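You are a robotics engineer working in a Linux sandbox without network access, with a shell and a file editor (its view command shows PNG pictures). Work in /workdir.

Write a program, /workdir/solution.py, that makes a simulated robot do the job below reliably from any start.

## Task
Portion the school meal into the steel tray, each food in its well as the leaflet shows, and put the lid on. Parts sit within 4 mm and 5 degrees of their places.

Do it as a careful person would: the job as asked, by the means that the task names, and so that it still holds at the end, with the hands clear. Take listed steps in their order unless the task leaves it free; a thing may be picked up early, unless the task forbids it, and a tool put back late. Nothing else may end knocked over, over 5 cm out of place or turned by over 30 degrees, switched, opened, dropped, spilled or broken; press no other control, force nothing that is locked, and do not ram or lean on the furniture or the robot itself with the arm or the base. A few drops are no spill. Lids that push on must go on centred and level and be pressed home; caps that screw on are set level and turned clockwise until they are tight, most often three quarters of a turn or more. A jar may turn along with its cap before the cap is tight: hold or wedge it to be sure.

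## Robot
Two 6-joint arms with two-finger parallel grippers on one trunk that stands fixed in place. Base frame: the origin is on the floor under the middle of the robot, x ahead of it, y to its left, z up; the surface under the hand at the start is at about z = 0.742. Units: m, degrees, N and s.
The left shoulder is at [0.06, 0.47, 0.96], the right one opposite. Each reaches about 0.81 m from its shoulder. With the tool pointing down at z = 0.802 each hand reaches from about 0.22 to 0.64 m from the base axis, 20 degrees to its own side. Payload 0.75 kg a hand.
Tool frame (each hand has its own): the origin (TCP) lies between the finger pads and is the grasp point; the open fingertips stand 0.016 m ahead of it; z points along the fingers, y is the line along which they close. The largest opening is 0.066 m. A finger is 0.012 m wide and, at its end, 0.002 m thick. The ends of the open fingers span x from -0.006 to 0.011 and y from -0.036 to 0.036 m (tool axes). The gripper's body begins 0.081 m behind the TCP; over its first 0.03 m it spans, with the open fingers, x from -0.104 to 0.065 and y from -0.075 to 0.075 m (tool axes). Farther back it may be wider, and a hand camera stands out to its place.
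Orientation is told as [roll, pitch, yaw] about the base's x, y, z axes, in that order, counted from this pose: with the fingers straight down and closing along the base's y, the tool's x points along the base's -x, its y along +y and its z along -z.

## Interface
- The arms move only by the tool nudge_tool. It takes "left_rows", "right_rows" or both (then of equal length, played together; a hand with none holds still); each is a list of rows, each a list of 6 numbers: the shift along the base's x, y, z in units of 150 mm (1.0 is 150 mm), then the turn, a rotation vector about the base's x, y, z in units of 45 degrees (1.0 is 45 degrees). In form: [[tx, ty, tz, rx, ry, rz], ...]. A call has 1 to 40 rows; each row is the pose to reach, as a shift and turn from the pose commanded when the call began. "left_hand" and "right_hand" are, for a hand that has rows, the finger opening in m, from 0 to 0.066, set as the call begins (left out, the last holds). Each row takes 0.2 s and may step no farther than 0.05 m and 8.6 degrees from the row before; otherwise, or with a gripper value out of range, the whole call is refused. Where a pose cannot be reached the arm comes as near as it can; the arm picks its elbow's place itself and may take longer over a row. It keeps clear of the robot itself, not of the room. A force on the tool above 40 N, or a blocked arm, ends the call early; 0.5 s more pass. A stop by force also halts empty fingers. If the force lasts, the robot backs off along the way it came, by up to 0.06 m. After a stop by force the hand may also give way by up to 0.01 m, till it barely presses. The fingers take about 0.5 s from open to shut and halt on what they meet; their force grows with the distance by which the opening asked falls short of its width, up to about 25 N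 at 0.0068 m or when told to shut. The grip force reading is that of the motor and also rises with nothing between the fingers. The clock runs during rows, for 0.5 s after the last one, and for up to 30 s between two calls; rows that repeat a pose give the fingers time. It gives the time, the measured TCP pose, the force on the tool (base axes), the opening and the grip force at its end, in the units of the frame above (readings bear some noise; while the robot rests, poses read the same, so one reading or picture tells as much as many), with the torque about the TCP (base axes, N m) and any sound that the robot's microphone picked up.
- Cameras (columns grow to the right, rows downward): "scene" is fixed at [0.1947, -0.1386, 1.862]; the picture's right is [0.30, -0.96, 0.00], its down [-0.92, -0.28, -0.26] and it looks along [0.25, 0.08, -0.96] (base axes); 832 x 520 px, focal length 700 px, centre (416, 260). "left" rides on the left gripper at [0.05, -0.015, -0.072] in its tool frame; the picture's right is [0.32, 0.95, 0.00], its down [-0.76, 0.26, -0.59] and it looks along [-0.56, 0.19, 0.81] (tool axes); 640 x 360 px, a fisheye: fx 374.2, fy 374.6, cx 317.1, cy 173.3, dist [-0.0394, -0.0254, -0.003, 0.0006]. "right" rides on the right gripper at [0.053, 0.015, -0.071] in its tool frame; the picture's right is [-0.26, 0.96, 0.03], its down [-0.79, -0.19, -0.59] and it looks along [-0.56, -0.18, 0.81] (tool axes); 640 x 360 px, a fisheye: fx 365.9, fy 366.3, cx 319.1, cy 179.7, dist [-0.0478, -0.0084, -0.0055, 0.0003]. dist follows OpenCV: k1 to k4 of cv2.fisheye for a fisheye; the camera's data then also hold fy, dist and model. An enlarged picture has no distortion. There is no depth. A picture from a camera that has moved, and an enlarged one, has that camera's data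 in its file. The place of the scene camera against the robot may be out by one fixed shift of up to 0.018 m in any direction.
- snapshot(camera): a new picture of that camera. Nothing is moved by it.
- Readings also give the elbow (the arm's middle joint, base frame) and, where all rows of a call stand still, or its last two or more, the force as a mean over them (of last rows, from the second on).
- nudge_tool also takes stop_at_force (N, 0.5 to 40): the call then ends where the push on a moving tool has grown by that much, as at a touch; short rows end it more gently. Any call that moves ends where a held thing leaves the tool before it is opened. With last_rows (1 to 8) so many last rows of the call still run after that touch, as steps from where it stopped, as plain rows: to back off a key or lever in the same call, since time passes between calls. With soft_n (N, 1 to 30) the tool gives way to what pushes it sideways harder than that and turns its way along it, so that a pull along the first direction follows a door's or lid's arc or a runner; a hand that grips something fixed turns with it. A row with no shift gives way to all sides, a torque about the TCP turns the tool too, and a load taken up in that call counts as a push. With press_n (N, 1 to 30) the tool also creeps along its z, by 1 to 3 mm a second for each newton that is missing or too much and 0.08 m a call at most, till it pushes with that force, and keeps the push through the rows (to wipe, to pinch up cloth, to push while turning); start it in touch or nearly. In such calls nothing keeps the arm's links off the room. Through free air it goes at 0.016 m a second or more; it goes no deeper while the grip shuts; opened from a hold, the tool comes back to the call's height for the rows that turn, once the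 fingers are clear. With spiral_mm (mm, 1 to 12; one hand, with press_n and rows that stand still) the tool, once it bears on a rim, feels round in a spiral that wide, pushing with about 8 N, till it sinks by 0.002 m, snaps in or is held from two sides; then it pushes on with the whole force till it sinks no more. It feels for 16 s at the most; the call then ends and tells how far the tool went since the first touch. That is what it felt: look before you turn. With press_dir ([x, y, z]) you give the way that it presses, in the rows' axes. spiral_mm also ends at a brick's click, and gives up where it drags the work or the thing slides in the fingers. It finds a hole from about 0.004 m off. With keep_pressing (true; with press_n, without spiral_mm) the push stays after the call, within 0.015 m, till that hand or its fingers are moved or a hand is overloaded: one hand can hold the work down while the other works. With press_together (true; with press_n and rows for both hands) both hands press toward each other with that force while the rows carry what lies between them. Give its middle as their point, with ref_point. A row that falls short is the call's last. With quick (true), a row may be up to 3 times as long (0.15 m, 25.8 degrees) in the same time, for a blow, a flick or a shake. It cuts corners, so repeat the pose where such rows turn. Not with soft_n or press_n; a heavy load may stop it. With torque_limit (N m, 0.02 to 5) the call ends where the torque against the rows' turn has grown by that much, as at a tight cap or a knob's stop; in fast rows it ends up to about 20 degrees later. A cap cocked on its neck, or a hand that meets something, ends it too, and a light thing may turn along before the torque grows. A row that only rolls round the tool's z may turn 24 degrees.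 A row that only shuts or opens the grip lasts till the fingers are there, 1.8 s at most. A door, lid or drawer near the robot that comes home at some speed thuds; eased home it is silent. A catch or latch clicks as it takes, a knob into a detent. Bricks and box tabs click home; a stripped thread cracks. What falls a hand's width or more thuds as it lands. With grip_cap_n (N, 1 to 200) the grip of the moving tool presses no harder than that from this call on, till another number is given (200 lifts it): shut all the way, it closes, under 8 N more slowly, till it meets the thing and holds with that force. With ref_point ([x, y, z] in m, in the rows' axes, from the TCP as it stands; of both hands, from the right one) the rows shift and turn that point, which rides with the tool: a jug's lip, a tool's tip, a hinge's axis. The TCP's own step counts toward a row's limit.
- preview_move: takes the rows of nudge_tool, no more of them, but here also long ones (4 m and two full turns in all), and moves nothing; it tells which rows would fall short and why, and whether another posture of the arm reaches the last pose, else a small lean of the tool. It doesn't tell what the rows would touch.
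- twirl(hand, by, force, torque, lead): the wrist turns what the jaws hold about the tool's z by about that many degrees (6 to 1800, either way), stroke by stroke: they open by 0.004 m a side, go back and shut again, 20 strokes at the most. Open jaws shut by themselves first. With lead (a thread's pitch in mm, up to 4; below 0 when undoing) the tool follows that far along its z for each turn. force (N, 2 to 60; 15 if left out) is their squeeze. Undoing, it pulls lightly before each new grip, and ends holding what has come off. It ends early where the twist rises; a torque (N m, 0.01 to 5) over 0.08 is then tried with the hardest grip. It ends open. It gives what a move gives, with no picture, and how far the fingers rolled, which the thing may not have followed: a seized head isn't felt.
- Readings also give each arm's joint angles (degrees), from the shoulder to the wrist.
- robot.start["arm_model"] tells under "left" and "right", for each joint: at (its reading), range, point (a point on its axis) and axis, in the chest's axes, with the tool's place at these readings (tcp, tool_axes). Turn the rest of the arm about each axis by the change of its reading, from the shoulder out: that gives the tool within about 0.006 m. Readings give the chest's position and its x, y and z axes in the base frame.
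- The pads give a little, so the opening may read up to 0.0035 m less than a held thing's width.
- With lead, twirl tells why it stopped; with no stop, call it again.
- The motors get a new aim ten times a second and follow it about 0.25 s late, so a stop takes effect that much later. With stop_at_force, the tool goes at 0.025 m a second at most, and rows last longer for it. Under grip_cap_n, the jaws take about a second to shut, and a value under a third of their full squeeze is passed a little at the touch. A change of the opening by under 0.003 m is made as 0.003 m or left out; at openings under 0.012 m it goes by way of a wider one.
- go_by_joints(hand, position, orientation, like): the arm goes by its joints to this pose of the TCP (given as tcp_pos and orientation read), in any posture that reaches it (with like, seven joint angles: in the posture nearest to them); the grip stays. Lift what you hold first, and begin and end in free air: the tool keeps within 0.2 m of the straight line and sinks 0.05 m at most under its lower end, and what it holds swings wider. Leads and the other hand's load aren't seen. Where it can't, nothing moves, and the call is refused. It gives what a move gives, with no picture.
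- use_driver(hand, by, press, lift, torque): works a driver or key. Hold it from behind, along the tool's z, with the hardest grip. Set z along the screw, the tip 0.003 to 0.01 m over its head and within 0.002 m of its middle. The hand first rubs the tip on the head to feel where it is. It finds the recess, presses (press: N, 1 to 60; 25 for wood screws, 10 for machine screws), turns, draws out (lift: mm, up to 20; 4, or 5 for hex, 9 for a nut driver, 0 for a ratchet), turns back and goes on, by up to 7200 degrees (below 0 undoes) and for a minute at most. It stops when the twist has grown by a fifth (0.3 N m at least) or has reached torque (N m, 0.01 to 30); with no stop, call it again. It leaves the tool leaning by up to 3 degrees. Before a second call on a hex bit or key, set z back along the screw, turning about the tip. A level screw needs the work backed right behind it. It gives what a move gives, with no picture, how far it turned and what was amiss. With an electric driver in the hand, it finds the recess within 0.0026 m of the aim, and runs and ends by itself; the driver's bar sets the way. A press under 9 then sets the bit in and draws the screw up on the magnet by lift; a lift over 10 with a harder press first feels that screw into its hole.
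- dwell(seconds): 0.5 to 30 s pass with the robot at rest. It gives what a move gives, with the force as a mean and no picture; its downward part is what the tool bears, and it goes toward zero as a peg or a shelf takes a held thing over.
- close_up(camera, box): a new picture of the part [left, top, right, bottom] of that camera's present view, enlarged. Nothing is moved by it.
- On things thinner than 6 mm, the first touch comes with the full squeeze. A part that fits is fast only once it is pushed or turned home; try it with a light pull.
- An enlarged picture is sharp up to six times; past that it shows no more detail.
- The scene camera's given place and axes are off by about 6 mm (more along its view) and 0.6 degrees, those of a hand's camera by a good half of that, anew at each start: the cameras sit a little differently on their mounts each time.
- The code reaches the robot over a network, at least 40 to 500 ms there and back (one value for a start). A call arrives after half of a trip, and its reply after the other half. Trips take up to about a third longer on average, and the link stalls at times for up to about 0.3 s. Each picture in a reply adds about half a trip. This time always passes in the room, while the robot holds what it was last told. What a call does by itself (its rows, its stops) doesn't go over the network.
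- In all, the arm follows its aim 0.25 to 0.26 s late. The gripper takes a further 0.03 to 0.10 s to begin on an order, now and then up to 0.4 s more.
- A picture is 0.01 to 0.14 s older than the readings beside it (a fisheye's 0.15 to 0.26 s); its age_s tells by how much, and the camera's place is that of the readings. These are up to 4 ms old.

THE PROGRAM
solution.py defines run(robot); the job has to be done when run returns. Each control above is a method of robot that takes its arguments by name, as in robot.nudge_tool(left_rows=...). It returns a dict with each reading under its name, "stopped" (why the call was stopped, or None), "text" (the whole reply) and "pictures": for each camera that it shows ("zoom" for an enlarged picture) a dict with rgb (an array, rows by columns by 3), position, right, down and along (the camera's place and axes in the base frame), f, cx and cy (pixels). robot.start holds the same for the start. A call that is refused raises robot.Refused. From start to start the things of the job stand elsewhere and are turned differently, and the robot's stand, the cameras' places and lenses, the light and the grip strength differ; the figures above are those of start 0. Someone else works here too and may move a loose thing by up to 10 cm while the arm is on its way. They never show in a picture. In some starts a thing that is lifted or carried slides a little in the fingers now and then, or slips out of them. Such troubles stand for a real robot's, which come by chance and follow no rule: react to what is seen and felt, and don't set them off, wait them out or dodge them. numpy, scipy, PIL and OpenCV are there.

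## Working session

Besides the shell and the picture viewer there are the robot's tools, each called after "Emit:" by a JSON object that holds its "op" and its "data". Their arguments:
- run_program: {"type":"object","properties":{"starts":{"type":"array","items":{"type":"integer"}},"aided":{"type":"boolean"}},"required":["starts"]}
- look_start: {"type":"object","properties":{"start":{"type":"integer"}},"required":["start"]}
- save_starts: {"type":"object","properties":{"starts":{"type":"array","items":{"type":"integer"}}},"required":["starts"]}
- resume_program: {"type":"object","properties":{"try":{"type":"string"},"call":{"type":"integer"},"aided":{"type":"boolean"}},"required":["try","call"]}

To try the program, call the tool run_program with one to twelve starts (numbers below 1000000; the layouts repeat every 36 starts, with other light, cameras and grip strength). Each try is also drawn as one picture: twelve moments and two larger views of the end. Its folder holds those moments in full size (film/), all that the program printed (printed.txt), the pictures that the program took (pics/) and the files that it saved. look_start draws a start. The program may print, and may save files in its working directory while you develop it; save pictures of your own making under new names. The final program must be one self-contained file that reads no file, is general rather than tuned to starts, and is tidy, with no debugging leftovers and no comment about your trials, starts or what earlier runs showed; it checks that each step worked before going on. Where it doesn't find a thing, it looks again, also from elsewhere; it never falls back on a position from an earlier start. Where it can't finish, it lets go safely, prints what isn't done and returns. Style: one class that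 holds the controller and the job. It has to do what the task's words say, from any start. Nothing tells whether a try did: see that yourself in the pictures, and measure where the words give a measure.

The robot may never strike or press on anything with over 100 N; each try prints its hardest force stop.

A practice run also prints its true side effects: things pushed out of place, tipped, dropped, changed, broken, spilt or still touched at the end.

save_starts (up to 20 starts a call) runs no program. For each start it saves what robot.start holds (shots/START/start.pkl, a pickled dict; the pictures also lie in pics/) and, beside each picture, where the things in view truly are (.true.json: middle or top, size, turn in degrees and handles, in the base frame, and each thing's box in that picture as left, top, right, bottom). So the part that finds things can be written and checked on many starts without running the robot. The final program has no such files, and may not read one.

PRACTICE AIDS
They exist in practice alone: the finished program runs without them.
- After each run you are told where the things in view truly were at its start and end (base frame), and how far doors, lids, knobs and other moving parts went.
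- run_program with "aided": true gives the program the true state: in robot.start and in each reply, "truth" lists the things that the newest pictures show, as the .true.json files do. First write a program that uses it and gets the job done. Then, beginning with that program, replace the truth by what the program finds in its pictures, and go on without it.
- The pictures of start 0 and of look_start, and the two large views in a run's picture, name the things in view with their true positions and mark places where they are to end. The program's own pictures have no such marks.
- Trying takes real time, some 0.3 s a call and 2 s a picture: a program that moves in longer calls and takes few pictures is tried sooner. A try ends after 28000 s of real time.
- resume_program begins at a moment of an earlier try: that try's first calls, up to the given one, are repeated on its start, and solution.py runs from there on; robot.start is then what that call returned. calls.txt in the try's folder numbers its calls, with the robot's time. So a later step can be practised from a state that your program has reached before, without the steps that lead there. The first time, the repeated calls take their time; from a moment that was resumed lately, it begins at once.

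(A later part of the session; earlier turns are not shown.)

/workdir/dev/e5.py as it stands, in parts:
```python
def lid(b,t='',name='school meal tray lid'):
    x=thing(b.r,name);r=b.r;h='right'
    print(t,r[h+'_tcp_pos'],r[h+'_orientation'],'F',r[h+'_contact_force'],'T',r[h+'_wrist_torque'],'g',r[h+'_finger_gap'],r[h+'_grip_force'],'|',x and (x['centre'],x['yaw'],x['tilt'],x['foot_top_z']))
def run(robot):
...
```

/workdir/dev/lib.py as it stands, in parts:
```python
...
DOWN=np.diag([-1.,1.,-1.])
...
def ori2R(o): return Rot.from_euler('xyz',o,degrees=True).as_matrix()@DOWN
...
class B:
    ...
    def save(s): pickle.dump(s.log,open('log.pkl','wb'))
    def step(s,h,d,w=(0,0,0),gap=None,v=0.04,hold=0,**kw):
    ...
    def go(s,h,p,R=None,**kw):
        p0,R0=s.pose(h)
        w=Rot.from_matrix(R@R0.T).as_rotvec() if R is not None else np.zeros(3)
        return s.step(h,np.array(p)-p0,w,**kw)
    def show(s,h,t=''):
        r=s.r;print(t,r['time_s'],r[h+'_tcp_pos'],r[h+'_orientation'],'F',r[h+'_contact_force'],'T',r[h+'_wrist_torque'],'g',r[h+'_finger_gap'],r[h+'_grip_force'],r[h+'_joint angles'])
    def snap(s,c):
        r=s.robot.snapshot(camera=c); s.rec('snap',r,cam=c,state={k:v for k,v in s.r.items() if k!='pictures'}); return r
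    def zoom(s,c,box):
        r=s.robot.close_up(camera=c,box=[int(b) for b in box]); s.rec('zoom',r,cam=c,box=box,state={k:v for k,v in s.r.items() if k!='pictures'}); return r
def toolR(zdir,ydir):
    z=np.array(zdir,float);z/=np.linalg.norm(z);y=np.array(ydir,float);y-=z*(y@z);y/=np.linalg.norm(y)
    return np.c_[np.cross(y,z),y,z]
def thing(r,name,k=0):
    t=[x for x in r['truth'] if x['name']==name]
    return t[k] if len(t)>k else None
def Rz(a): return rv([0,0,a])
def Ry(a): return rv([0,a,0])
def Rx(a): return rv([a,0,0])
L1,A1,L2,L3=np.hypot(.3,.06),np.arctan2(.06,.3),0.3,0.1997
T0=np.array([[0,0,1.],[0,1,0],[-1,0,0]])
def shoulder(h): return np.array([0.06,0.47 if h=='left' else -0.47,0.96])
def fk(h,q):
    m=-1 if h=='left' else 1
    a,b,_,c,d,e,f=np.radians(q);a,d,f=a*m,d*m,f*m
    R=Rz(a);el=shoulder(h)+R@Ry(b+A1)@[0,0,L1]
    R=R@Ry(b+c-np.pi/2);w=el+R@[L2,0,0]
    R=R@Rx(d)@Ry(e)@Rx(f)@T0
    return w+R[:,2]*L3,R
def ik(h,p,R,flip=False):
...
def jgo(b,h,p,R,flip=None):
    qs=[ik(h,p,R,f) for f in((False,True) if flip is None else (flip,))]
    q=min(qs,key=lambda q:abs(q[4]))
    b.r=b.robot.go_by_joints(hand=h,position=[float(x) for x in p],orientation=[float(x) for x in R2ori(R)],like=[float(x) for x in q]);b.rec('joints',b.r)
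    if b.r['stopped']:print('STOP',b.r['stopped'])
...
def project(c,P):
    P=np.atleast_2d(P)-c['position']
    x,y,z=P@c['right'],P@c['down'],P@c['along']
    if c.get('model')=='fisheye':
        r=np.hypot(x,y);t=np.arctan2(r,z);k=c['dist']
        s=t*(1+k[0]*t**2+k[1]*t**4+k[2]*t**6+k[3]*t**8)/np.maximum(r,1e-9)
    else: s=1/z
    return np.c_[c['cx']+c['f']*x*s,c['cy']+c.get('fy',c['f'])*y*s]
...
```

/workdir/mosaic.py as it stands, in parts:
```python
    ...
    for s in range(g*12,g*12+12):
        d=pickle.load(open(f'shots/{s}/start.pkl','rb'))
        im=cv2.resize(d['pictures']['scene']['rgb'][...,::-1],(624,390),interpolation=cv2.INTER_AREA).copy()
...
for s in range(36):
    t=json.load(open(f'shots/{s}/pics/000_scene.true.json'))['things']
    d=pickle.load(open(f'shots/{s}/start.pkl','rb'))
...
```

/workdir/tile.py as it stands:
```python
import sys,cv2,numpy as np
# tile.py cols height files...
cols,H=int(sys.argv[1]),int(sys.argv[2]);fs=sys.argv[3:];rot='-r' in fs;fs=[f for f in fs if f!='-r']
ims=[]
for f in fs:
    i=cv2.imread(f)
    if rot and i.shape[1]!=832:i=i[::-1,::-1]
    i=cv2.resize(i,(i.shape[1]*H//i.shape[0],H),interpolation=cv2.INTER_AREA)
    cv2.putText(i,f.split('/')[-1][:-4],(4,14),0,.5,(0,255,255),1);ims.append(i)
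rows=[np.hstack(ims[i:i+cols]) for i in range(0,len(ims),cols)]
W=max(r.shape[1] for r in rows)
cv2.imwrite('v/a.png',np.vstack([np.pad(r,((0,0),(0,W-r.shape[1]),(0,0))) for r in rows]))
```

Emit:
{"op": "run_program", "data": {"starts": [2,10], "aided": true}}

```text
start 2: the program ran to its end; ended at 40 s after 15 calls; force stops 0; side effects: wj cover is still touched; picture: runs/009_start2/film.png
truly, at the start (base frame, m): school meal tray middle [0.593, -0.12, 0.768], turned -64.0 degrees; rice round middle [0.362, 0.231, 0.769], turned -65.0 degrees; rice round middle [0.351, 0.123, 0.769], turned -179.0 degrees; rice round middle [0.377, 0.051, 0.769], turned -37.0 degrees; tempeh block middle [0.437, 0.239, 0.759], turned -47.0 degrees; tempeh block middle [0.449, 0.168, 0.759], turned 152.0 degrees; fried drumstick middle [0.589, 0.154, 0.765], turned 119.0 degrees; corn cob piece middle [0.492, 0.113, 0.768], turned 27.0 degrees; watermelon piece middle [0.527, 0.262, 0.762], turned 177.0 degrees; school meal tray lid middle [0.741, -0.439, 0.799], turned -24.0 degrees; serving pan middle [0.468, 0.173, 0.758], turned -73.0 degrees
truly, at the end (base frame, m): school meal tray middle [0.593, -0.12, 0.768], turned -64.0 degrees; rice round middle [0.362, 0.231, 0.769], turned -65.0 degrees; rice round middle [0.351, 0.123, 0.769], turned -179.0 degrees; rice round middle [0.377, 0.051, 0.769], turned -37.0 degrees; tempeh block middle [0.437, 0.239, 0.759], turned -47.0 degrees; tempeh block middle [0.449, 0.168, 0.759], turned 152.0 degrees; fried drumstick middle [0.589, 0.154, 0.765], turned 119.0 degrees; corn cob piece middle [0.492, 0.113, 0.768], turned 27.0 degrees; watermelon piece middle [0.527, 0.262, 0.762], turned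 177.0 degrees; school meal tray lid middle [0.745, -0.431, 0.936], turned -20.0 degrees; lid stand middle [0.744, -0.419, 0.772], turned -40.0 degrees; serving pan middle [0.468, 0.173, 0.758], turned -73.0 degrees; leaflet middle [0.922, -0.067, 0.88], turned -60.0 degrees
in [0.6804, -0.4134, 0.8144] [77.9, 0.4, -114.1] F [-7.1, -1.6, 4.3] T [0.04, -0.1, -0.11] g 0.066 0.1 | ([0.741, -0.439, 0.799], -24.0, 0, [0.792, 0.807])
shut [0.6773, -0.4149, 0.8283] [89.6, -0.3, -114.0] F [-3.4, -1.1, 3.4] T [0.04, 0.08, 0.0] g 0.009 21.6 | ([0.747, -0.438, 0.831], -21.0, 2, [0.818, 0.844])
 [0.6776, -0.4154, 0.8449] [89.3, -0.8, -114.2] F [6.8, 1.4, -7.1] T [0.0, -0.03, 0.03] g 0.009 21.9 | ([0.747, -0.439, 0.848], -21.0, 3, [0.833, 0.863])
 [0.6796, -0.4147, 0.8752] [89.3, -0.8, -114.1] F [7.6, 2.3, -6.7] T [0.04, 0.0, -0.01] g 0.009 21.7 | ([0.749, -0.439, 0.878], -21.0, 3, [0.863, 0.893])
 [0.6793, -0.4135, 0.9042] [89.3, -0.8, -114.3] F [6.6, 1.8, -6.8] T [0.04, -0.05, 0.01] g 0.009 21.5 | ([0.748, -0.439, 0.907], -21.0, 3, [0.892, 0.922])
 [0.6779, -0.4095, 0.9158] [100.9, -0.7, -113.6] F [-6.9, -2.1, 2.4] T [0.1, 0.24, 0.01] g 0.0087 22.2 | ([0.745, -0.431, 0.936], -20.0, 10, [0.906, 0.965])
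[-6.48, -1.54, 2.53]

start 10: the program ran to its end; ended at 43 s after 15 calls; force stops 0; side effects: wj cover is still touched; picture: runs/009_start10/film.png
truly, at the start (base frame, m): school meal tray middle [0.528, -0.22, 0.758], turned 89.0 degrees; rice round middle [0.313, 0.14, 0.758], turned -143.0 degrees; rice round middle [0.313, 0.068, 0.758], turned -7.0 degrees; rice round middle [0.427, -0.032, 0.758], turned -86.0 degrees; tempeh block middle [0.409, 0.155, 0.748], turned -45.0 degrees; tempeh block middle [0.414, 0.068, 0.748], turned 109.0 degrees; fried drumstick middle [0.533, 0.116, 0.755], turned -106.0 degrees; corn cob piece middle [0.349, -0.006, 0.757], turned 101.0 degrees; watermelon piece middle [0.509, 0.029, 0.751], turned 36.0 degrees; school meal tray lid middle [0.644, -0.557, 0.79], turned 98.0 degrees; serving pan middle [0.433, 0.074, 0.747], turned -85.0 degrees
truly, at the end (base frame, m): school meal tray middle [0.528, -0.22, 0.758], turned 89.0 degrees; rice round middle [0.313, 0.14, 0.758], turned -143.0 degrees; rice round middle [0.313, 0.068, 0.758], turned -7.0 degrees; rice round middle [0.427, -0.032, 0.758], turned -86.0 degrees; tempeh block middle [0.409, 0.155, 0.748], turned -45.0 degrees; tempeh block middle [0.414, 0.068, 0.748], turned 109.0 degrees; fried drumstick middle [0.533, 0.116, 0.755], turned -106.0 degrees; corn cob piece middle [0.349, -0.006, 0.757], turned 101.0 degrees; watermelon piece middle [0.509, 0.029, 0.751], turned 36.0 degrees; school meal tray lid middle [0.645, -0.562, 0.92], turned 97.0 degrees; lid stand middle [0.648, -0.536, 0.762], turned -68.0 degrees; serving pan middle [0.433, 0.074, 0.747], turned -85.0 degrees
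in [0.5363, -0.5759, 0.8043] [78.2, -0.5, -82.5] F [-4.0, 0.7, 4.1] T [-0.05, -0.11, 0.07] g 0.066 0.0 | ([0.644, -0.557, 0.79], 98.0, 0, [0.783, 0.798])
shut [0.5328, -0.5685, 0.821] [89.6, 0.3, -81.5] F [-3.1, 3.2, 2.0] T [-0.05, 0.12, -0.05] g 0.0086 33.3 | ([0.645, -0.555, 0.811], 98.0, 3, [0.796, 0.827])
 [0.5342, -0.5692, 0.8415] [89.2, 0.6, -81.4] F [3.1, 0.5, -8.9] T [-0.09, 0.08, -0.02] g 0.0086 33.0 | ([0.646, -0.556, 0.831], 98.0, 3, [0.815, 0.847])
 [0.5351, -0.5699, 0.8725] [89.2, 0.5, -81.5] F [4.7, -1.2, -7.6] T [-0.13, 0.08, 0.02] g 0.0086 33.6 | ([0.647, -0.557, 0.862], 98.0, 3, [0.846, 0.878])
 [0.5356, -0.5701, 0.9019] [89.2, 0.6, -81.5] F [3.4, -0.9, -7.1] T [-0.05, 0.02, -0.03] g 0.0086 33.4 | ([0.647, -0.557, 0.891], 98.0, 3, [0.876, 0.907])
 [0.5331, -0.5733, 0.9083] [100.6, 0.5, -82.0] F [-3.2, 1.1, 3.2] T [0.02, 0.32, 0.01] g 0.0086 33.3 | ([0.645, -0.562, 0.92], 97.0, 9, [0.89, 0.95])
[-3.39, 1.37, 2.8]
```

```bash
cd /workdir
python3 - <<'E'
import sys,json;sys.path.insert(0,'dev')
from lib import *
np.set_printoptions(precision=3,suppress=True)
tiles=[]
for s in range(36):
    d=pickle.load(open(f'shots/{s}/start.pkl','rb'));c=d['pictures']['scene']
    T=json.load(open(f'shots/{s}/pics/000_scene.true.json'))['things']
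    g=lambda n:[x for x in T if x['name']==n][0]
    pan=g('serving pan');z=pan['foot_top_z'][0]
    A=Rz(np.radians(pan['yaw']))[:2,:2]
    cs=[np.array(pan['centre'][:2])+A@[a*(pan['size'][0]/2-.055),b*(pan['size'][1]/2-.055)] for a in(1,-1) for b in(1,-1)]
    dist=lambda p,h:np.linalg.norm(np.array(p[:2])-shoulder(h)[:2])
    k=min(cs,key=lambda p:dist(p,'right'))
    foods=[x for x in T if x['name'].split()[0] in('rice','corn','tempeh','fried','watermelon')]
    print(s,'relay',k,'R %.2f L %.2f'%(dist(k,'right'),dist(k,'left')),'tray %.2f lid %.2f'%(dist(g('school meal tray')['centre'],'right'),dist(g('school meal tray lid')['centre'],'right')),' '.join('%s %.2f/%.2f'%(x['name'][:2],dist(x['centre'],'left'),dist(x['centre'],'right')) for x in foods if dist(x['centre'],'left')>.59))
    X,Y=np.meshgrid(np.arange(1.0,0.1,-0.005),np.arange(0.6,-0.95,-0.005),indexing='ij')
    uv=project(c,np.c_[X.ravel(),Y.ravel(),np.full(X.size,z)]).reshape(*X.shape,2).astype('f4')
    im=cv2.remap(c['rgb'][...,::-1],uv[...,0],uv[...,1],1)
    for h in('left','right'):
        p=shoulder(h);cv2.circle(im,(int((0.6-p[1])/.005),int((1-p[0])/.005)),int(.59/.005),(0,255,255),1)
    cv2.putText(im,str(s),(2,14),0,.5,(0,0,255),2);tiles.append(im)
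cv2.imwrite('v/a.png',np.vstack([np.hstack(tiles[i:i+6]) for i in range(0,36,6)]))
E
```

```text
0 relay [0.381 0.129] R 0.68 L 0.47 tray 0.52 lid 0.38 wa 0.60/0.81
1 relay [0.333 0.037] R 0.58 L 0.51 tray 0.48 lid 0.48 wa 0.60/0.71
2 relay [0.396 0.048] R 0.62 L 0.54 tray 0.64 lid 0.68 fr 0.62/0.82
3 relay [ 0.361 -0.022] R 0.54 L 0.58 tray 0.59 lid 0.48 ri 0.61/0.63 wa 0.65/0.69
4 relay [0.32  0.061] R 0.59 L 0.48 tray 0.51 lid 0.52 
5 relay [ 0.348 -0.091] R 0.48 L 0.63 tray 0.33 lid 0.30 ri 0.60/0.49 te 0.61/0.67 te 0.65/0.59 fr 0.73/0.70 co 0.69/0.51 wa 0.74/0.61
6 relay [0.427 0.034] R 0.62 L 0.57 tray 0.56 lid 0.52 ri 0.59/0.72 wa 0.62/0.81
7 relay [0.404 0.088] R 0.66 L 0.51 tray 0.53 lid 0.45 wa 0.61/0.78
8 relay [0.431 0.048] R 0.64 L 0.56 tray 0.48 lid 0.47 fr 0.62/0.78 wa 0.60/0.85
9 relay [0.416 0.099] R 0.67 L 0.51 tray 0.61 lid 0.48 wa 0.63/0.85
10 relay [ 0.34  -0.028] R 0.52 L 0.57 tray 0.53 lid 0.59 ri 0.62/0.57 fr 0.59/0.75 wa 0.63/0.67
11 relay [0.347 0.134] R 0.67 L 0.44 tray 0.50 lid 0.48 
12 relay [ 0.44 -0.02] R 0.59 L 0.62 tray 0.50 lid 0.39 ri 0.61/0.57 te 0.61/0.70 fr 0.63/0.78 co 0.67/0.65 wa 0.69/0.73
13 relay [0.439 0.074] R 0.66 L 0.55 tray 0.53 lid 0.51 wa 0.59/0.81
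14 relay [ 0.394 -0.   ] R 0.58 L 0.58 tray 0.69 lid 0.70 wa 0.60/0.79
15 relay [0.469 0.129] R 0.73 L 0.53 tray 0.61 lid 0.51 
16 relay [0.429 0.032] R 0.62 L 0.57 tray 0.56 lid 0.54 fr 0.67/0.78 co 0.61/0.71 wa 0.61/0.88
17 relay [0.426 0.143] R 0.71 L 0.49 tray 0.48 lid 0.34 fr 0.64/0.86 wa 0.60/0.91
18 relay [0.449 0.003] R 0.61 L 0.61 tray 0.51 lid 0.49 ri 0.59/0.60 fr 0.61/0.84 co 0.66/0.69 wa 0.69/0.78
19 relay [0.386 0.044] R 0.61 L 0.54 tray 0.55 lid 0.47 
20 relay [0.397 0.029] R 0.60 L 0.56 tray 0.53 lid 0.46 ri 0.60/0.67 wa 0.65/0.74
21 relay [0.322 0.01 ] R 0.55 L 0.53 tray 0.41 lid 0.34 wa 0.61/0.66
22 relay [0.327 0.07 ] R 0.60 L 0.48 tray 0.48 lid 0.45 
23 relay [0.283 0.054] R 0.57 L 0.47 tray 0.47 lid 0.35 fr 0.60/0.71
24 relay [0.361 0.05 ] R 0.60 L 0.52 tray 0.56 lid 0.47 wa 0.60/0.76
25 relay [ 0.342 -0.001] R 0.55 L 0.55 tray 0.38 lid 0.26 fr 0.70/0.66 co 0.60/0.60 wa 0.62/0.78
26 relay [0.438 0.116] R 0.70 L 0.52 tray 0.56 lid 0.48 fr 0.62/0.86
27 relay [0.44  0.032] R 0.63 L 0.58 tray 0.50 lid 0.51 fr 0.65/0.78 co 0.62/0.71
28 relay [0.379 0.099] R 0.65 L 0.49 tray 0.61 lid 0.53 
29 relay [0.45  0.086] R 0.68 L 0.55 tray 0.57 lid 0.55 fr 0.60/0.93 co 0.59/0.74 wa 0.66/0.83
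30 relay [0.349 0.001] R 0.55 L 0.55 tray 0.32 lid 0.29 te 0.60/0.66 fr 0.64/0.71 co 0.62/0.58 wa 0.67/0.63
31 relay [0.407 0.076] R 0.65 L 0.53 tray 0.53 lid 0.43 fr 0.61/0.78
32 relay [0.358 0.101] R 0.64 L 0.47 tray 0.45 lid 0.33 wa 0.64/0.74
33 relay [0.314 0.143] R 0.66 L 0.41 tray 0.49 lid 0.49 
34 relay [0.372 0.063] R 0.62 L 0.51 tray 0.62 lid 0.50 
35 relay [0.418 0.022] R 0.61 L 0.57 tray 0.47 lid 0.39 ri 0.59/0.60 fr 0.68/0.74 co 0.62/0.68 wa 0.62/0.84
```

View /workdir/v/a.png

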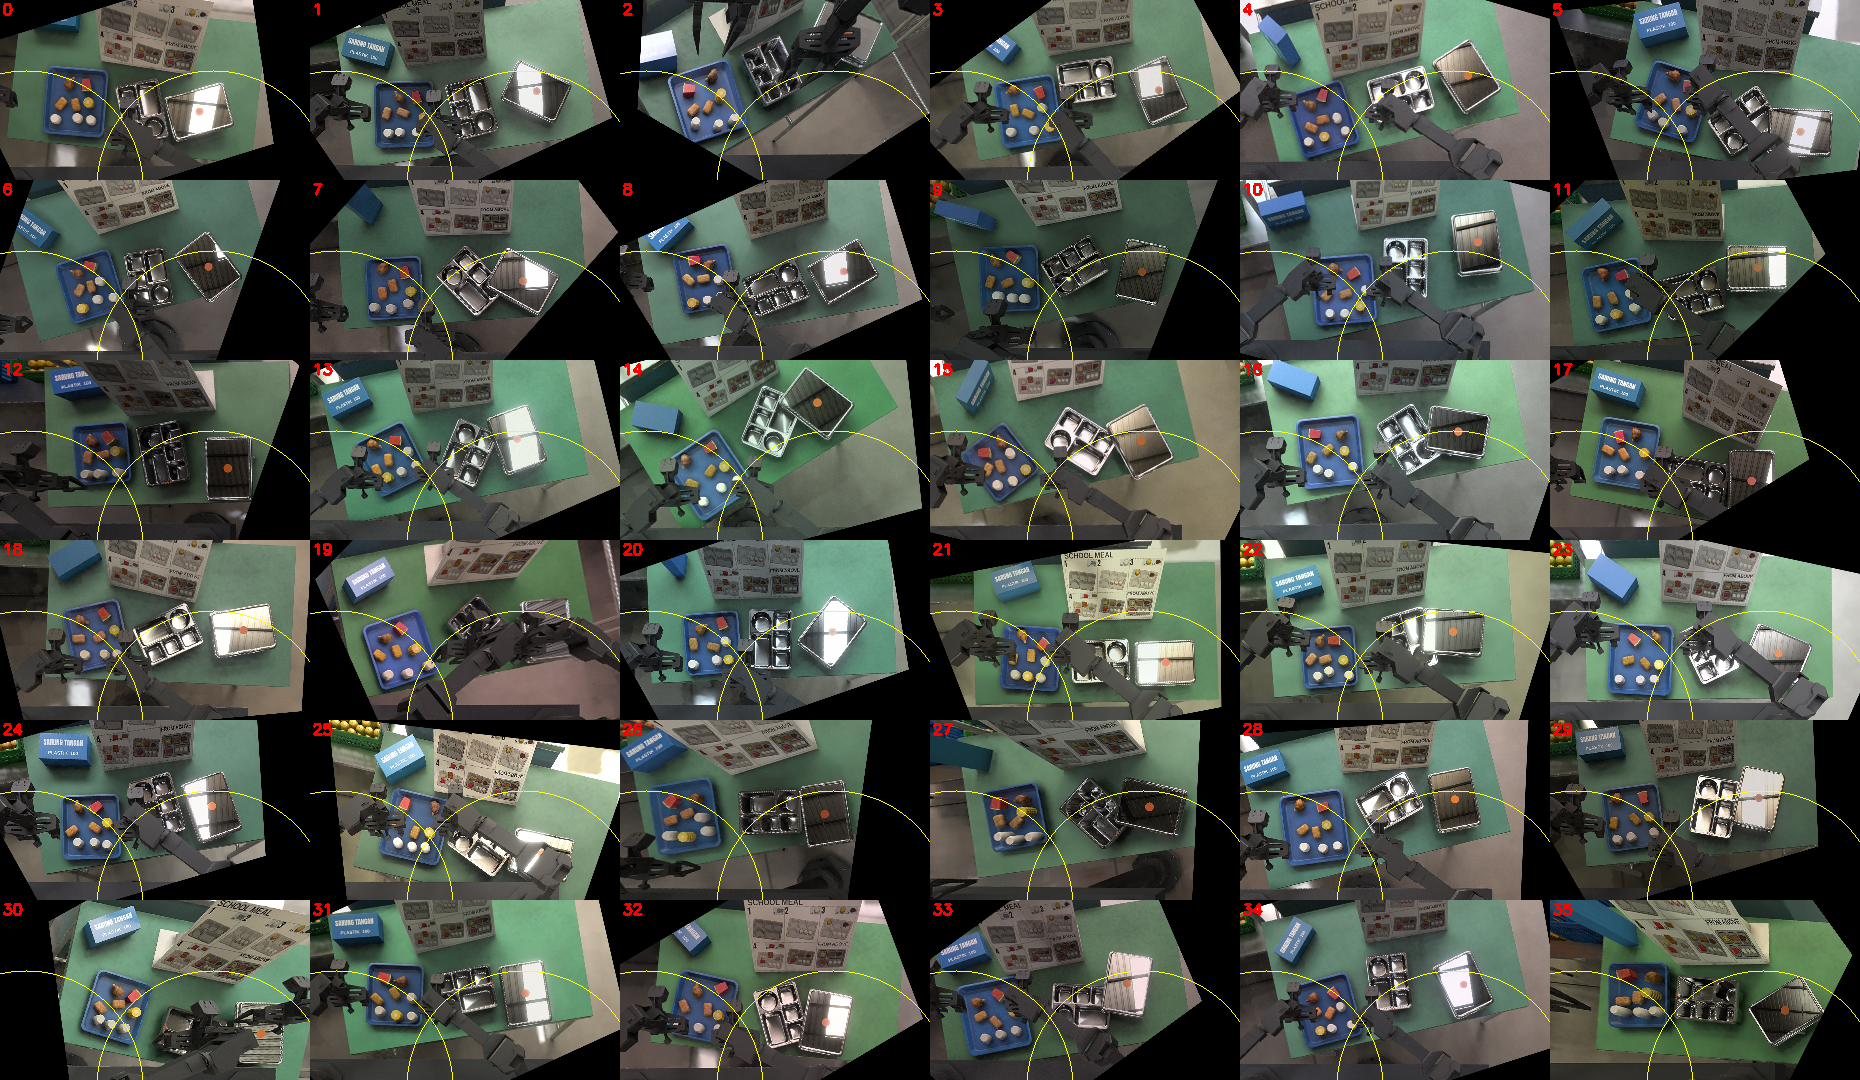

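```bash
cd /workdir
cat > dev/e6.py <<'E'
def run(robot):
    b=B(robot);st=robot.start;h='left'
    rng=np.random.default_rng(1)
    ts=[x for x in st['truth'] if x['name']=='tempeh block'];t=ts[0]
    t=thing(st,'corn cob piece')
    c=np.array(t['centre']);u=c-shoulder(h);u[2]=0;D=np.linalg.norm(u);u/=D
    ph=np.arcsin(max(0,D-0.585)/0.2)
    R=toolR(u*np.sin(ph)-np.array([0,0,np.cos(ph)]),np.cross([0,0,1],u))
    b.go('right',[0.3,-0.6,1.05],DOWN)
    b.go(h,c+[0,0,0.08],R);b.go(h,c+[0,0,0.05],R);b.snap(h);b.go(h,c+[0,0,0.012],R,stop_at_force=12);b.show(h);b.snap(h)
    b.step(h,[0,0,0],gap=0,hold=4,grip_cap_n=5);b.show(h,'shut');b.snap(h)
    b.step(h,[0,0,0.1]);b.show(h,'up');b.snap(h)
    data=[]
    def note():
        x=thing(b.r,t['name'])
        if x:data.append((b.r[h+'_joint angles'],b.r[h+'_tcp_pos'],b.r[h+'_orientation'],x['centre'],x['yaw'],x['tilt'],b.r[h+'_finger_gap']))
    for i in range(45):
        a=rng.uniform(-1.1,-0.1);r=rng.uniform(0.3,0.58);z=rng.uniform(0.84,1.0)
        u=np.array([np.cos(a),np.sin(a),0]);ph=rng.uniform(-0.2,0.5);sd=rng.uniform(-0.3,0.3)
        R=Rz(a)@Ry(-ph)@Rx(sd)@Rz(rng.uniform(-2.2,2.2))@DOWN
        p=shoulder(h)+u*r+R[:,2]*.2;p[2]=z
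        q=ik(h,p,R)
        if q is None or abs(q[4])>80 or abs(q[6])>165:continue
        try:jgo(b,h,p,R,False)
        except robot.Refused as e:print(e);continue
        note()
        b.step(h,rng.uniform(-.015,.015,3));note()
    b.show(h,'end')
    pickle.dump(data,open('data.pkl','wb'))
    c=st['pictures']['scene']
    b.go(h,[0.3,0.55,1.0])
    for y in(c['right'],c['along']):
        R=toolR(-c['down'],y);p=np.array([0.55,-0.3,1.15])
        jgo(b,'right',p,R);uv=project(c,p-R[:,2]*0.09)[0];b.zoom('scene',[uv[0]-200,uv[1]-125,uv[0]+200,uv[1]+125])
    b.save()
E
cat dev/lib.py dev/e6.py > solution.py
```

```text
(no output)
```

Emit:
{"op": "run_program", "data": {"starts": [28,22,4,11], "aided": true}}

```text
start 28: the program crashed; ended at 149 s after 102 calls; force stops 0; side effects: wj corn is still touched; picture: runs/010_start28/film.png
truly, at the start (base frame, m): school meal tray middle [0.581, -0.147, 0.764], turned 29.0 degrees; rice round middle [0.375, 0.262, 0.764], turned -166.0 degrees; rice round middle [0.369, 0.171, 0.764], turned 62.0 degrees; rice round middle [0.38, 0.101, 0.764], turned 63.0 degrees; tempeh block middle [0.462, 0.273, 0.754], turned -54.0 degrees; tempeh block middle [0.449, 0.208, 0.754], turned -167.0 degrees; fried drumstick middle [0.578, 0.293, 0.761], turned 136.0 degrees; corn cob piece middle [0.48, 0.153, 0.763], turned -62.0 degrees; watermelon piece middle [0.57, 0.174, 0.758], turned -167.0 degrees; school meal tray lid middle [0.591, -0.451, 0.795], turned 101.0 degrees; serving pan middle [0.472, 0.214, 0.754], turned -82.0 degrees
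truly, at the end (base frame, m): school meal tray middle [0.581, -0.147, 0.764], turned 29.0 degrees; rice round middle [0.375, 0.262, 0.764], turned -166.0 degrees; rice round middle [0.369, 0.171, 0.764], turned 62.0 degrees; rice round middle [0.38, 0.101, 0.764], turned 63.0 degrees; tempeh block middle [0.462, 0.273, 0.754], turned -54.0 degrees; tempeh block middle [0.449, 0.208, 0.754], turned -167.0 degrees; fried drumstick middle [0.578, 0.293, 0.761], turned 136.0 degrees; corn cob piece middle [0.306, 0.544, 0.992], turned 75.0 degrees; watermelon piece middle [0.57, 0.174, 0.758], turned -167.0 degrees; school meal tray lid middle [0.591, -0.451, 0.795], turned 101.0 degrees
 9.1 [0.4845, 0.1523, 0.7788] [0.2, -1.2, -37.1] F [1.4, -0.8, 2.3] T [0.01, 0.05, -0.09] g 0.0659 0.1 [36.9, 47.4, 0.0, 70.5, -0.2, 60.9, -0.1]
shut 12.6 [0.4842, 0.1527, 0.778] [0.2, -1.1, -37.1] F [0.2, -0.1, 0.7] T [-0.01, -0.04, -0.01] g 0.0443 7.0 [36.9, 47.5, 0.0, 70.6, -0.2, 60.9, -0.1]
up 14.1 [0.4806, 0.1552, 0.8566] [0.2, 1.3, -37.0] F [0.2, -1.1, -3.8] T [0.0, -0.05, 0.05] g 0.0443 7.1 [36.9, 41.5, 0.0, 65.8, -0.2, 74.1, -0.1]
end 146.9 [0.4871, 0.3971, 0.8821] [-5.7, -14.4, 100.3] F [-6.7, 3.3, 0.2] T [0.03, -0.02, -0.11] g 0.0443 6.6 [16.7, 22.4, 0.0, 95.5, -17.1, 64.5, 123.9]
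Traceback (most recent call last):
  File "solution.py", line 129, in run
    jgo(b,'right',p,R);uv=project(c,p-R[:,2]*0.09)[0];b.zoom('scene',[uv[0]-200,uv[1]-125,uv[0]+200,uv[1]+125])
    ~~~^^^^^^^^^^^^^^^
  File "solution.py", line 67, in jgo
    b.r=b.robot.go_by_joints(hand=h,position=[float(x) for x in p],orientation=[float(x) for x in R2ori(R)],like=[float(x) for x in q]);b.rec('joints',b.r)
        ~~~~~~~~~~~~~~~~~~~~^^^^^^^^^^^^^^^^^^^^^^^^^^^^^^^^^^^^^^^^^^^^^^^^^^^^^^^^^^^^^^^^^^^^^^^^^^^^^^^^^^^^^^^^^^^^^^^^^^^^^^^^^^^
Refused: it found no way there; nothing moved

start 22: the program crashed; ended at 147 s after 102 calls; force stops 0; side effects: wj corn is still touched; picture: runs/010_start22/film.png
truly, at the start (base frame, m): school meal tray middle [0.479, -0.237, 0.772], turned -74.0 degrees; rice round middle [0.31, 0.208, 0.772], turned 122.0 degrees; rice round middle [0.335, 0.153, 0.772], turned -167.0 degrees; rice round middle [0.314, 0.055, 0.772], turned 142.0 degrees; tempeh block middle [0.398, 0.247, 0.762], turned -40.0 degrees; tempeh block middle [0.398, 0.176, 0.762], turned 108.0 degrees; fried drumstick middle [0.489, 0.197, 0.769], turned -32.0 degrees; corn cob piece middle [0.389, 0.082, 0.771], turned -58.0 degrees; watermelon piece middle [0.488, 0.129, 0.765], turned 5.0 degrees; school meal tray lid middle [0.514, -0.441, 0.805], turned 175.0 degrees; serving pan middle [0.408, 0.156, 0.761], turned -86.0 degrees
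truly, at the end (base frame, m): school meal tray middle [0.479, -0.237, 0.772], turned -74.0 degrees; rice round middle [0.31, 0.208, 0.772], turned 122.0 degrees; rice round middle [0.335, 0.153, 0.772], turned -167.0 degrees; rice round middle [0.314, 0.055, 0.772], turned 142.0 degrees; tempeh block middle [0.398, 0.247, 0.762], turned -40.0 degrees; tempeh block middle [0.398, 0.176, 0.762], turned 108.0 degrees; fried drumstick middle [0.489, 0.197, 0.769], turned -32.0 degrees; corn cob piece middle [0.307, 0.551, 0.992], turned 93.0 degrees; watermelon piece middle [0.488, 0.129, 0.765], turned 5.0 degrees; school meal tray lid middle [0.514, -0.441, 0.805], turned 175.0 degrees; lid stand middle [0.511, -0.458, 0.776], turned -86.0 degrees
 8.6 [0.3938, 0.079, 0.7871] [0.0, -0.9, -49.9] F [0.2, -0.4, 2.0] T [0.0, 0.08, -0.04] g 0.066 0.1 [49.5, 43.7, 0.0, 76.1, 0.0, 59.4, -0.4]
shut 11.9 [0.3922, 0.08, 0.7843] [0.5, -0.5, -50.0] F [-1.3, 2.6, 1.3] T [-0.1, -0.09, -0.09] g 0.0452 6.4 [49.8, 44.0, 0.0, 76.1, -0.6, 59.5, 0.1]
up 13.5 [0.3897, 0.0827, 0.8665] [0.6, 1.6, -49.9] F [0.3, -0.2, -3.9] T [-0.02, -0.05, -0.11] g 0.0452 6.2 [49.8, 37.5, 0.0, 71.0, -0.6, 73.1, 0.1]
end 144.9 [0.4869, 0.397, 0.8823] [-5.7, -14.2, 100.5] F [-6.4, 2.6, -0.7] T [0.02, -0.06, -0.15] g 0.045 6.7 [16.6, 22.3, 0.0, 95.5, -16.8, 64.5, 123.9]
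Traceback (most recent call last):
  File "solution.py", line 129, in run
    jgo(b,'right',p,R);uv=project(c,p-R[:,2]*0.09)[0];b.zoom('scene',[uv[0]-200,uv[1]-125,uv[0]+200,uv[1]+125])
    ~~~^^^^^^^^^^^^^^^
  File "solution.py", line 67, in jgo
    b.r=b.robot.go_by_joints(hand=h,position=[float(x) for x in p],orientation=[float(x) for x in R2ori(R)],like=[float(x) for x in q]);b.rec('joints',b.r)
        ~~~~~~~~~~~~~~~~~~~~^^^^^^^^^^^^^^^^^^^^^^^^^^^^^^^^^^^^^^^^^^^^^^^^^^^^^^^^^^^^^^^^^^^^^^^^^^^^^^^^^^^^^^^^^^^^^^^^^^^^^^^^^^^
Refused: it found no way there; nothing moved

start 4: the program crashed; ended at 147 s after 102 calls; force stops 0; side effects: none; picture: runs/010_start4/film.png
truly, at the start (base frame, m): school meal tray middle [0.499, -0.202, 0.768], turned 16.0 degrees; rice round middle [0.392, 0.105, 0.769], turned 165.0 degrees; rice round middle [0.274, 0.242, 0.769], turned -49.0 degrees; rice round middle [0.326, 0.064, 0.769], turned 67.0 degrees; tempeh block middle [0.348, 0.233, 0.759], turned -116.0 degrees; tempeh block middle [0.388, 0.176, 0.759], turned 103.0 degrees; fried drumstick middle [0.46, 0.241, 0.765], turned 61.0 degrees; corn cob piece middle [0.299, 0.165, 0.768], turned -46.0 degrees; watermelon piece middle [0.501, 0.174, 0.762], turned -109.0 degrees; school meal tray lid middle [0.579, -0.515, 0.801], turned -57.0 degrees; serving pan middle [0.387, 0.176, 0.758], turned -73.0 degrees; serving glove box middle [0.703, 0.345, 0.852], turned 46.0 degrees; leaflet middle [0.748, -0.061, 0.889], turned -76.0 degrees
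truly, at the end (base frame, m): school meal tray middle [0.499, -0.202, 0.768], turned 16.0 degrees; rice round middle [0.392, 0.105, 0.769], turned 165.0 degrees; rice round middle [0.274, 0.242, 0.769], turned -49.0 degrees; rice round middle [0.326, 0.063, 0.769], turned 67.0 degrees; tempeh block middle [0.348, 0.233, 0.759], turned -116.0 degrees; tempeh block middle [0.388, 0.175, 0.759], turned 103.0 degrees; fried drumstick middle [0.46, 0.241, 0.765], turned 61.0 degrees; corn cob piece middle [0.431, 0.443, 0.769], turned 31.0 degrees; watermelon piece middle [0.501, 0.174, 0.762], turned -109.0 degrees; school meal tray lid middle [0.579, -0.515, 0.801], turned -57.0 degrees; lid stand middle [0.586, -0.502, 0.773], turned -86.0 degrees
 8.5 [0.2984, 0.1655, 0.779] [0.2, 0.4, -52.0] F [-0.3, 1.1, 2.2] T [0.08, 0.02, -0.02] g 0.066 0.0 [52.0, 26.6, 0.0, 111.4, -0.3, 42.5, 0.2]
shut 11.9 [0.2975, 0.1657, 0.7782] [0.0, 0.5, -52.0] F [0.0, -0.1, 2.0] T [0.02, 0.11, -0.02] g 0.0446 5.0 [52.0, 26.6, 0.0, 111.5, 0.0, 42.4, 0.0]
up 13.4 [0.2957, 0.1694, 0.8667] [0.2, 1.8, -51.9] F [0.7, 0.0, -3.8] T [0.0, -0.01, -0.08] g 0.0446 5.5 [52.0, 15.7, 0.0, 107.9, -0.2, 58.2, 0.1]
STOP stopped (left hand): the held thing left the tool; the commanded pose is now the measured one
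end 144.9 [0.4878, 0.3964, 0.8828] [-5.9, -14.3, 100.6] F [-5.6, 3.2, 0.3] T [0.04, -0.06, -0.12] g 0.0 18.3 [16.7, 22.4, 0.0, 95.3, -17.0, 64.6, 124.2]
Traceback (most recent call last):
  File "solution.py", line 129, in run
    jgo(b,'right',p,R);uv=project(c,p-R[:,2]*0.09)[0];b.zoom('scene',[uv[0]-200,uv[1]-125,uv[0]+200,uv[1]+125])
    ~~~^^^^^^^^^^^^^^^
  File "solution.py", line 67, in jgo
    b.r=b.robot.go_by_joints(hand=h,position=[float(x) for x in p],orientation=[float(x) for x in R2ori(R)],like=[float(x) for x in q]);b.rec('joints',b.r)
        ~~~~~~~~~~~~~~~~~~~~^^^^^^^^^^^^^^^^^^^^^^^^^^^^^^^^^^^^^^^^^^^^^^^^^^^^^^^^^^^^^^^^^^^^^^^^^^^^^^^^^^^^^^^^^^^^^^^^^^^^^^^^^^^
Refused: it found no way there; nothing moved

start 11: the program crashed; ended at 161 s after 102 calls; force stops 0; side effects: wj corn is still touched; picture: runs/010_start11/film.png
truly, at the start (base frame, m): school meal tray middle [0.421, -0.13, 0.768], turned 14.0 degrees; rice round middle [0.301, 0.311, 0.768], turned -155.0 degrees; rice round middle [0.356, 0.151, 0.768], turned -146.0 degrees; rice round middle [0.425, 0.17, 0.768], turned -136.0 degrees; tempeh block middle [0.39, 0.338, 0.758], turned -178.0 degrees; tempeh block middle [0.409, 0.262, 0.758], turned 22.0 degrees; fried drumstick middle [0.52, 0.304, 0.764], turned -179.0 degrees; corn cob piece middle [0.328, 0.237, 0.767], turned -167.0 degrees; watermelon piece middle [0.515, 0.211, 0.761], turned 21.0 degrees; school meal tray lid middle [0.534, -0.438, 0.8], turned 179.0 degrees; serving pan middle [0.424, 0.239, 0.757], turned -79.0 degrees; serving glove box middle [0.736, 0.315, 0.797], turned -48.0 degrees
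truly, at the end (base frame, m): school meal tray middle [0.421, -0.13, 0.768], turned 14.0 degrees; rice round middle [0.301, 0.311, 0.768], turned -155.0 degrees; rice round middle [0.356, 0.151, 0.768], turned -146.0 degrees; rice round middle [0.425, 0.17, 0.768], turned -136.0 degrees; tempeh block middle [0.39, 0.338, 0.758], turned -178.0 degrees; tempeh block middle [0.409, 0.262, 0.758], turned 22.0 degrees; fried drumstick middle [0.52, 0.304, 0.764], turned -179.0 degrees; corn cob piece middle [0.306, 0.549, 0.975], turned -42.0 degrees; watermelon piece middle [0.515, 0.211, 0.761], turned 21.0 degrees; school meal tray lid middle [0.534, -0.438, 0.8], turned 179.0 degrees; lid stand middle [0.527, -0.447, 0.772], turned -91.0 degrees; serving pan middle [0.424, 0.239, 0.757], turned -79.0 degrees
 9.2 [0.327, 0.2377, 0.7796] [0.2, 0.5, -41.7] F [-1.5, 1.4, 2.0] T [0.0, 0.1, -0.04] g 0.0659 0.0 [41.2, 22.4, 0.0, 119.3, -0.4, 38.8, -0.3]
shut 12.6 [0.3269, 0.2379, 0.7786] [0.2, 0.5, -41.7] F [-2.1, 1.4, 2.0] T [-0.05, -0.09, -0.07] g 0.0464 3.4 [41.2, 22.5, 0.0, 119.3, -0.4, 38.7, -0.2]
up 14.3 [0.323, 0.2395, 0.8714] [0.3, 1.9, -41.7] F [0.3, 0.3, -3.3] T [0.03, -0.07, 0.01] g 0.0464 3.2 [41.4, 10.2, 0.0, 115.1, -0.4, 56.6, -0.1]
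end 158.2 [0.488, 0.3968, 0.8818] [-5.7, -14.3, 100.5] F [-6.0, 1.4, -0.5] T [0.01, -0.03, -0.11] g 0.0446 3.9 [16.7, 22.6, 0.0, 95.2, -17.0, 64.6, 124.0]
Traceback (most recent call last):
  File "solution.py", line 129, in run
    jgo(b,'right',p,R);uv=project(c,p-R[:,2]*0.09)[0];b.zoom('scene',[uv[0]-200,uv[1]-125,uv[0]+200,uv[1]+125])
    ~~~^^^^^^^^^^^^^^^
  File "solution.py", line 67, in jgo
    b.r=b.robot.go_by_joints(hand=h,position=[float(x) for x in p],orientation=[float(x) for x in R2ori(R)],like=[float(x) for x in q]);b.rec('joints',b.r)
        ~~~~~~~~~~~~~~~~~~~~^^^^^^^^^^^^^^^^^^^^^^^^^^^^^^^^^^^^^^^^^^^^^^^^^^^^^^^^^^^^^^^^^^^^^^^^^^^^^^^^^^^^^^^^^^^^^^^^^^^^^^^^^^^
Refused: it found no way there; nothing moved
```

```bash
cd /workdir; cat > dev/fit1.py <<'E'
import sys;sys.path.insert(0,'dev')
from lib import *
from scipy.optimize import least_squares
np.set_printoptions(precision=2,suppress=True,linewidth=150)
def frames(h,q):
    m=-1 if h=='left' else 1
    a,b,_,c,d,e,f=np.radians(q);a,d,f=a*m,d*m,f*m
    S=shoulder(h);R1=Rz(a);el=S+R1@Ry(b+A1)@[0,0,L1]
    R=R1@Ry(b+c-np.pi/2);w=el+R@[L2,0,0];R5=R@Rx(d);Rt=R5@Ry(e)@Rx(f)@T0
    return [S,S,el,el,w,w],[np.array([0,0,m]),R1[:,1],R1[:,1],R[:,0]*m,R5[:,1],Rt[:,2]*m],el,w,Rt
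def grav(h,q):
    P,A,el,w,Rt=frames(h,q);S=P[0]
    ms=[(1,(S+el)/2,1.2),(2,(el+w)/2,1.0),(5,w+Rt[:,2]*0.08,0.8)]
    return np.array([sum(np.cross(c-P[j],[0,0,-9.8*m])@A[j] for k,c,m in ms if k>=j) for j in range(6)])
for s in(28,22,4,11):
    D=pickle.load(open(f'runs/010_start{s}/data.pkl','rb'));D=[d for d in D if d[6]>0.03]
    Q=np.array([ik('left',d[1],ori2R(d[2])) for d in D]);C=np.array([d[3] for d in D])
    G=np.array([grav('left',q) for q in Q])
    loc=np.array([ori2R(d[2]).T@(np.array(d[3])-d[1]) for d in D])*1000
    print(s,len(D),'raw loc mean',loc.mean(0),'sd',loc.std(0))
    def res(x,mode):
        out=[]
        for q,c,g in zip(Q,C,G):
            dq=x[3:9]+(x[9:15]*g if mode>0 else 0)+(x[15:21]*np.tanh(g/0.03) if mode>1 else 0)
            p,R=fk('left',q+np.insert(dq,2,0));out.append((p+R@x[:3]/1000+x[21:24]/1000*(mode>2)-c)*1000)
        return np.r_[np.ravel(out),x[3:]*0.1]
    for mode in range(4):
        r=least_squares(res,np.zeros(24),args=(mode,));e=r.fun[:len(D)*3].reshape(-1,3)
        print('  ',mode,'rms',e.std(0),'t',r.x[:3],'off',r.x[3:9],'k',r.x[9:15] if mode else '','bl',r.x[15:21] if mode>1 else '',r.x[21:] if mode>2 else '')
    if s in(4,11):print(loc[::4].T.round(0))
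E
python3 dev/fit1.py; python3 tile.py 2 400 runs/010_start28/pics/*zoom.png runs/010_start22/pics/*zoom.png $(ls runs/010_start28/pics/*left.png | sed -n '2p;4p')
```

```text
28 90 raw loc mean [ 4.24 -0.34 14.32] sd [1.17 1.08 0.85]
   0 rms [0.35 0.62 0.41] t [ 4.53 -0.22 14.45] off [ 0.47  0.07 -0.16 -0.88  0.01 -0.  ] k  bl  
   1 rms [0.34 0.63 0.4 ] t [ 4.52 -0.23 15.05] off [ 0.46 -0.11 -0.1  -0.86  0.04 -0.  ] k [-0.    0.01 -0.01  0.59  0.18  0.  ] bl  
   2 rms [0.34 0.59 0.39] t [ 4.51 -0.26 15.13] off [ 0.47 -0.07 -0.02 -0.87 -0.03  0.  ] k [ 0.    0.01 -0.02  0.26  1.59 -0.  ] bl [-0.   -0.07 -0.02  0.04 -0.2   0.  ] 
   3 rms [0.28 0.29 0.35] t [ 4.51 -0.16 14.09] off [ 0.37  0.03 -0.19 -1.04 -0.04 -0.  ] k [ 0.    0.01  0.    0.09  0.2  -0.  ] bl [-0.    0.03 -0.19 -0.   -0.05  0.  ] [-1.9  -0.44 -1.21]
22 90 raw loc mean [ 0.37  1.43 13.51] sd [3.79 4.02 1.95]
   0 rms [0.57 2.16 1.02] t [ 0.6   0.22 13.62] off [ 0.55  0.84 -1.36 -2.63  2.29  0.  ] k  bl  
   1 rms [0.65 2.18 0.7 ] t [ 0.65  0.25 12.02] off [ 0.56  1.85 -2.11 -2.66  2.61  0.  ] k [-0.   -0.08  0.13 -0.67 -0.38  0.  ] bl  
   2 rms [0.73 2.09 0.72] t [ 0.68  0.36 11.86] off [ 0.57  0.96 -1.1  -2.67  2.73 -0.  ] k [ 0.   -0.08  0.14  2.12 -3.17  0.  ] bl [-0.    0.96 -1.1  -0.34  0.39  0.  ] 
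   3 rms [0.31 0.33 0.33] t [ 0.71  0.03 12.4 ] off [ 0.8   0.28 -0.36 -2.26  3.22 -0.  ] k [-0.   -0.02 -0.01  0.73  0.02  0.  ] bl [-0.    0.28 -0.36 -0.1  -0.02 -0.  ] [ 7.57 -0.93 -1.23]
4 79 raw loc mean [-3.6   0.91 19.08] sd [ 7.95  3.33 12.2 ]
   0 rms [ 5.43  6.56 11.68] t [-4.46  0.27 20.95] off [-0.86 -0.43  0.34  1.3   0.34 -0.  ] k  bl  
   1 rms [ 5.54  6.53 11.58] t [-4.48  0.5  19.51] off [-1.    1.14  1.2   1.62  1.48  0.  ] k [-0.   -0.1  -0.52  0.35  0.92  0.  ] bl  
   2 rms [ 5.5   6.54 11.59] t [-4.51  0.49 19.73] off [-0.99  0.53  0.61  1.6   1.38  0.01] k [ 0.   -0.1  -0.51  1.09  3.03 -0.  ] bl [-0.    0.53  0.61 -0.08 -0.3   0.  ] 
   3 rms [ 5.48  6.56 11.55] t [-4.53  0.46  5.95] off [-0.79  0.19  0.66  1.63  2.56  0.02] k [-0.   -0.05 -0.75 -5.81 -2.7  -0.  ] bl [-0.    0.19  0.66 -0.13 -0.41  0.  ] [  0.59   1.24 -19.99]
[[-4. -8. -7.  2. -5. -6. -4. -3. -1. -6. -4. -2. -8. -5. -3. -0. -4. -4. -7. -1.]
 [ 6.  3.  5.  3.  2. -2. -1.  3. -2.  0.  5.  4.  2. -3. -0. -5.  1. -2. -0.  3.]
 [ 9. 11. 14. 15. 13. 13. 14. 16. 17. 15. 15. 19. 16. 25. 19. 23. 21. 26. 25. 30.]]
11 90 raw loc mean [-2.61 -0.81 16.49] sd [3.42 3.18 5.21]
   0 rms [1.71 2.12 4.66] t [-3.06 -0.05 16.87] off [-0.91 -0.6   0.98  3.13 -1.41  0.02] k  bl  
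   1 rms [1.79 2.18 4.44] t [-3.08  0.05 19.19] off [-1.07  0.1   1.51  3.43 -0.01 -0.  ] k [ 0.   -0.05 -0.44  4.16  2.32  0.  ] bl  
   2 rms [1.81 2.13 4.45] t [-3.1  -0.01 19.33] off [-1.07  0.03  0.79  3.44 -0.08 -0.01] k [-0.   -0.05 -0.45  2.95  3.9   0.  ] bl [-0.    0.03  0.79  0.15 -0.22  0.  ] 
   3 rms [1.4  1.24 4.39] t [-3.16  0.2   9.87] off [-1.01  0.55  0.12  3.46  0.22  0.  ] k [ 0.   -0.09 -0.5   0.1  -1.68 -0.  ] bl [-0.    0.55  0.12 -0.15 -0.08  0.  ] [ -5.86   3.5  -11.68]
[[-1.  7.  5. -3.  0. -7. -2. -4. -4. -1. -1.  1.  3. -3. -4. -4.  1. -3. -9. -3.  1. -4. -1.]
 [ 2.  3. -2. -6.  2. -4. -2. -5.  0.  0.  7. -7. -1. -1.  3.  2. -1. -3.  5. -6. -1.  1.  3.]
 [ 7. 13. 15. 11. 14. 13. 12. 14. 10. 12. 10. 16. 16. 17. 16. 17. 17. 22. 23. 23. 23. 26. 30.]][ WARN:0@0.008] global loadsave.cpp:275 findDecoder imread_('runs/010_start28/pics/*zoom.png'): can't open/read file: check file path/integrity
Traceback (most recent call last):
  File "/workdir/tile.py", line 8, in <module>
    i=cv2.resize(i,(i.shape[1]*H//i.shape[0],H),interpolation=cv2.INTER_AREA)
                    ^^^^^^^
AttributeError: 'NoneType' object has no attribute 'shape'
```

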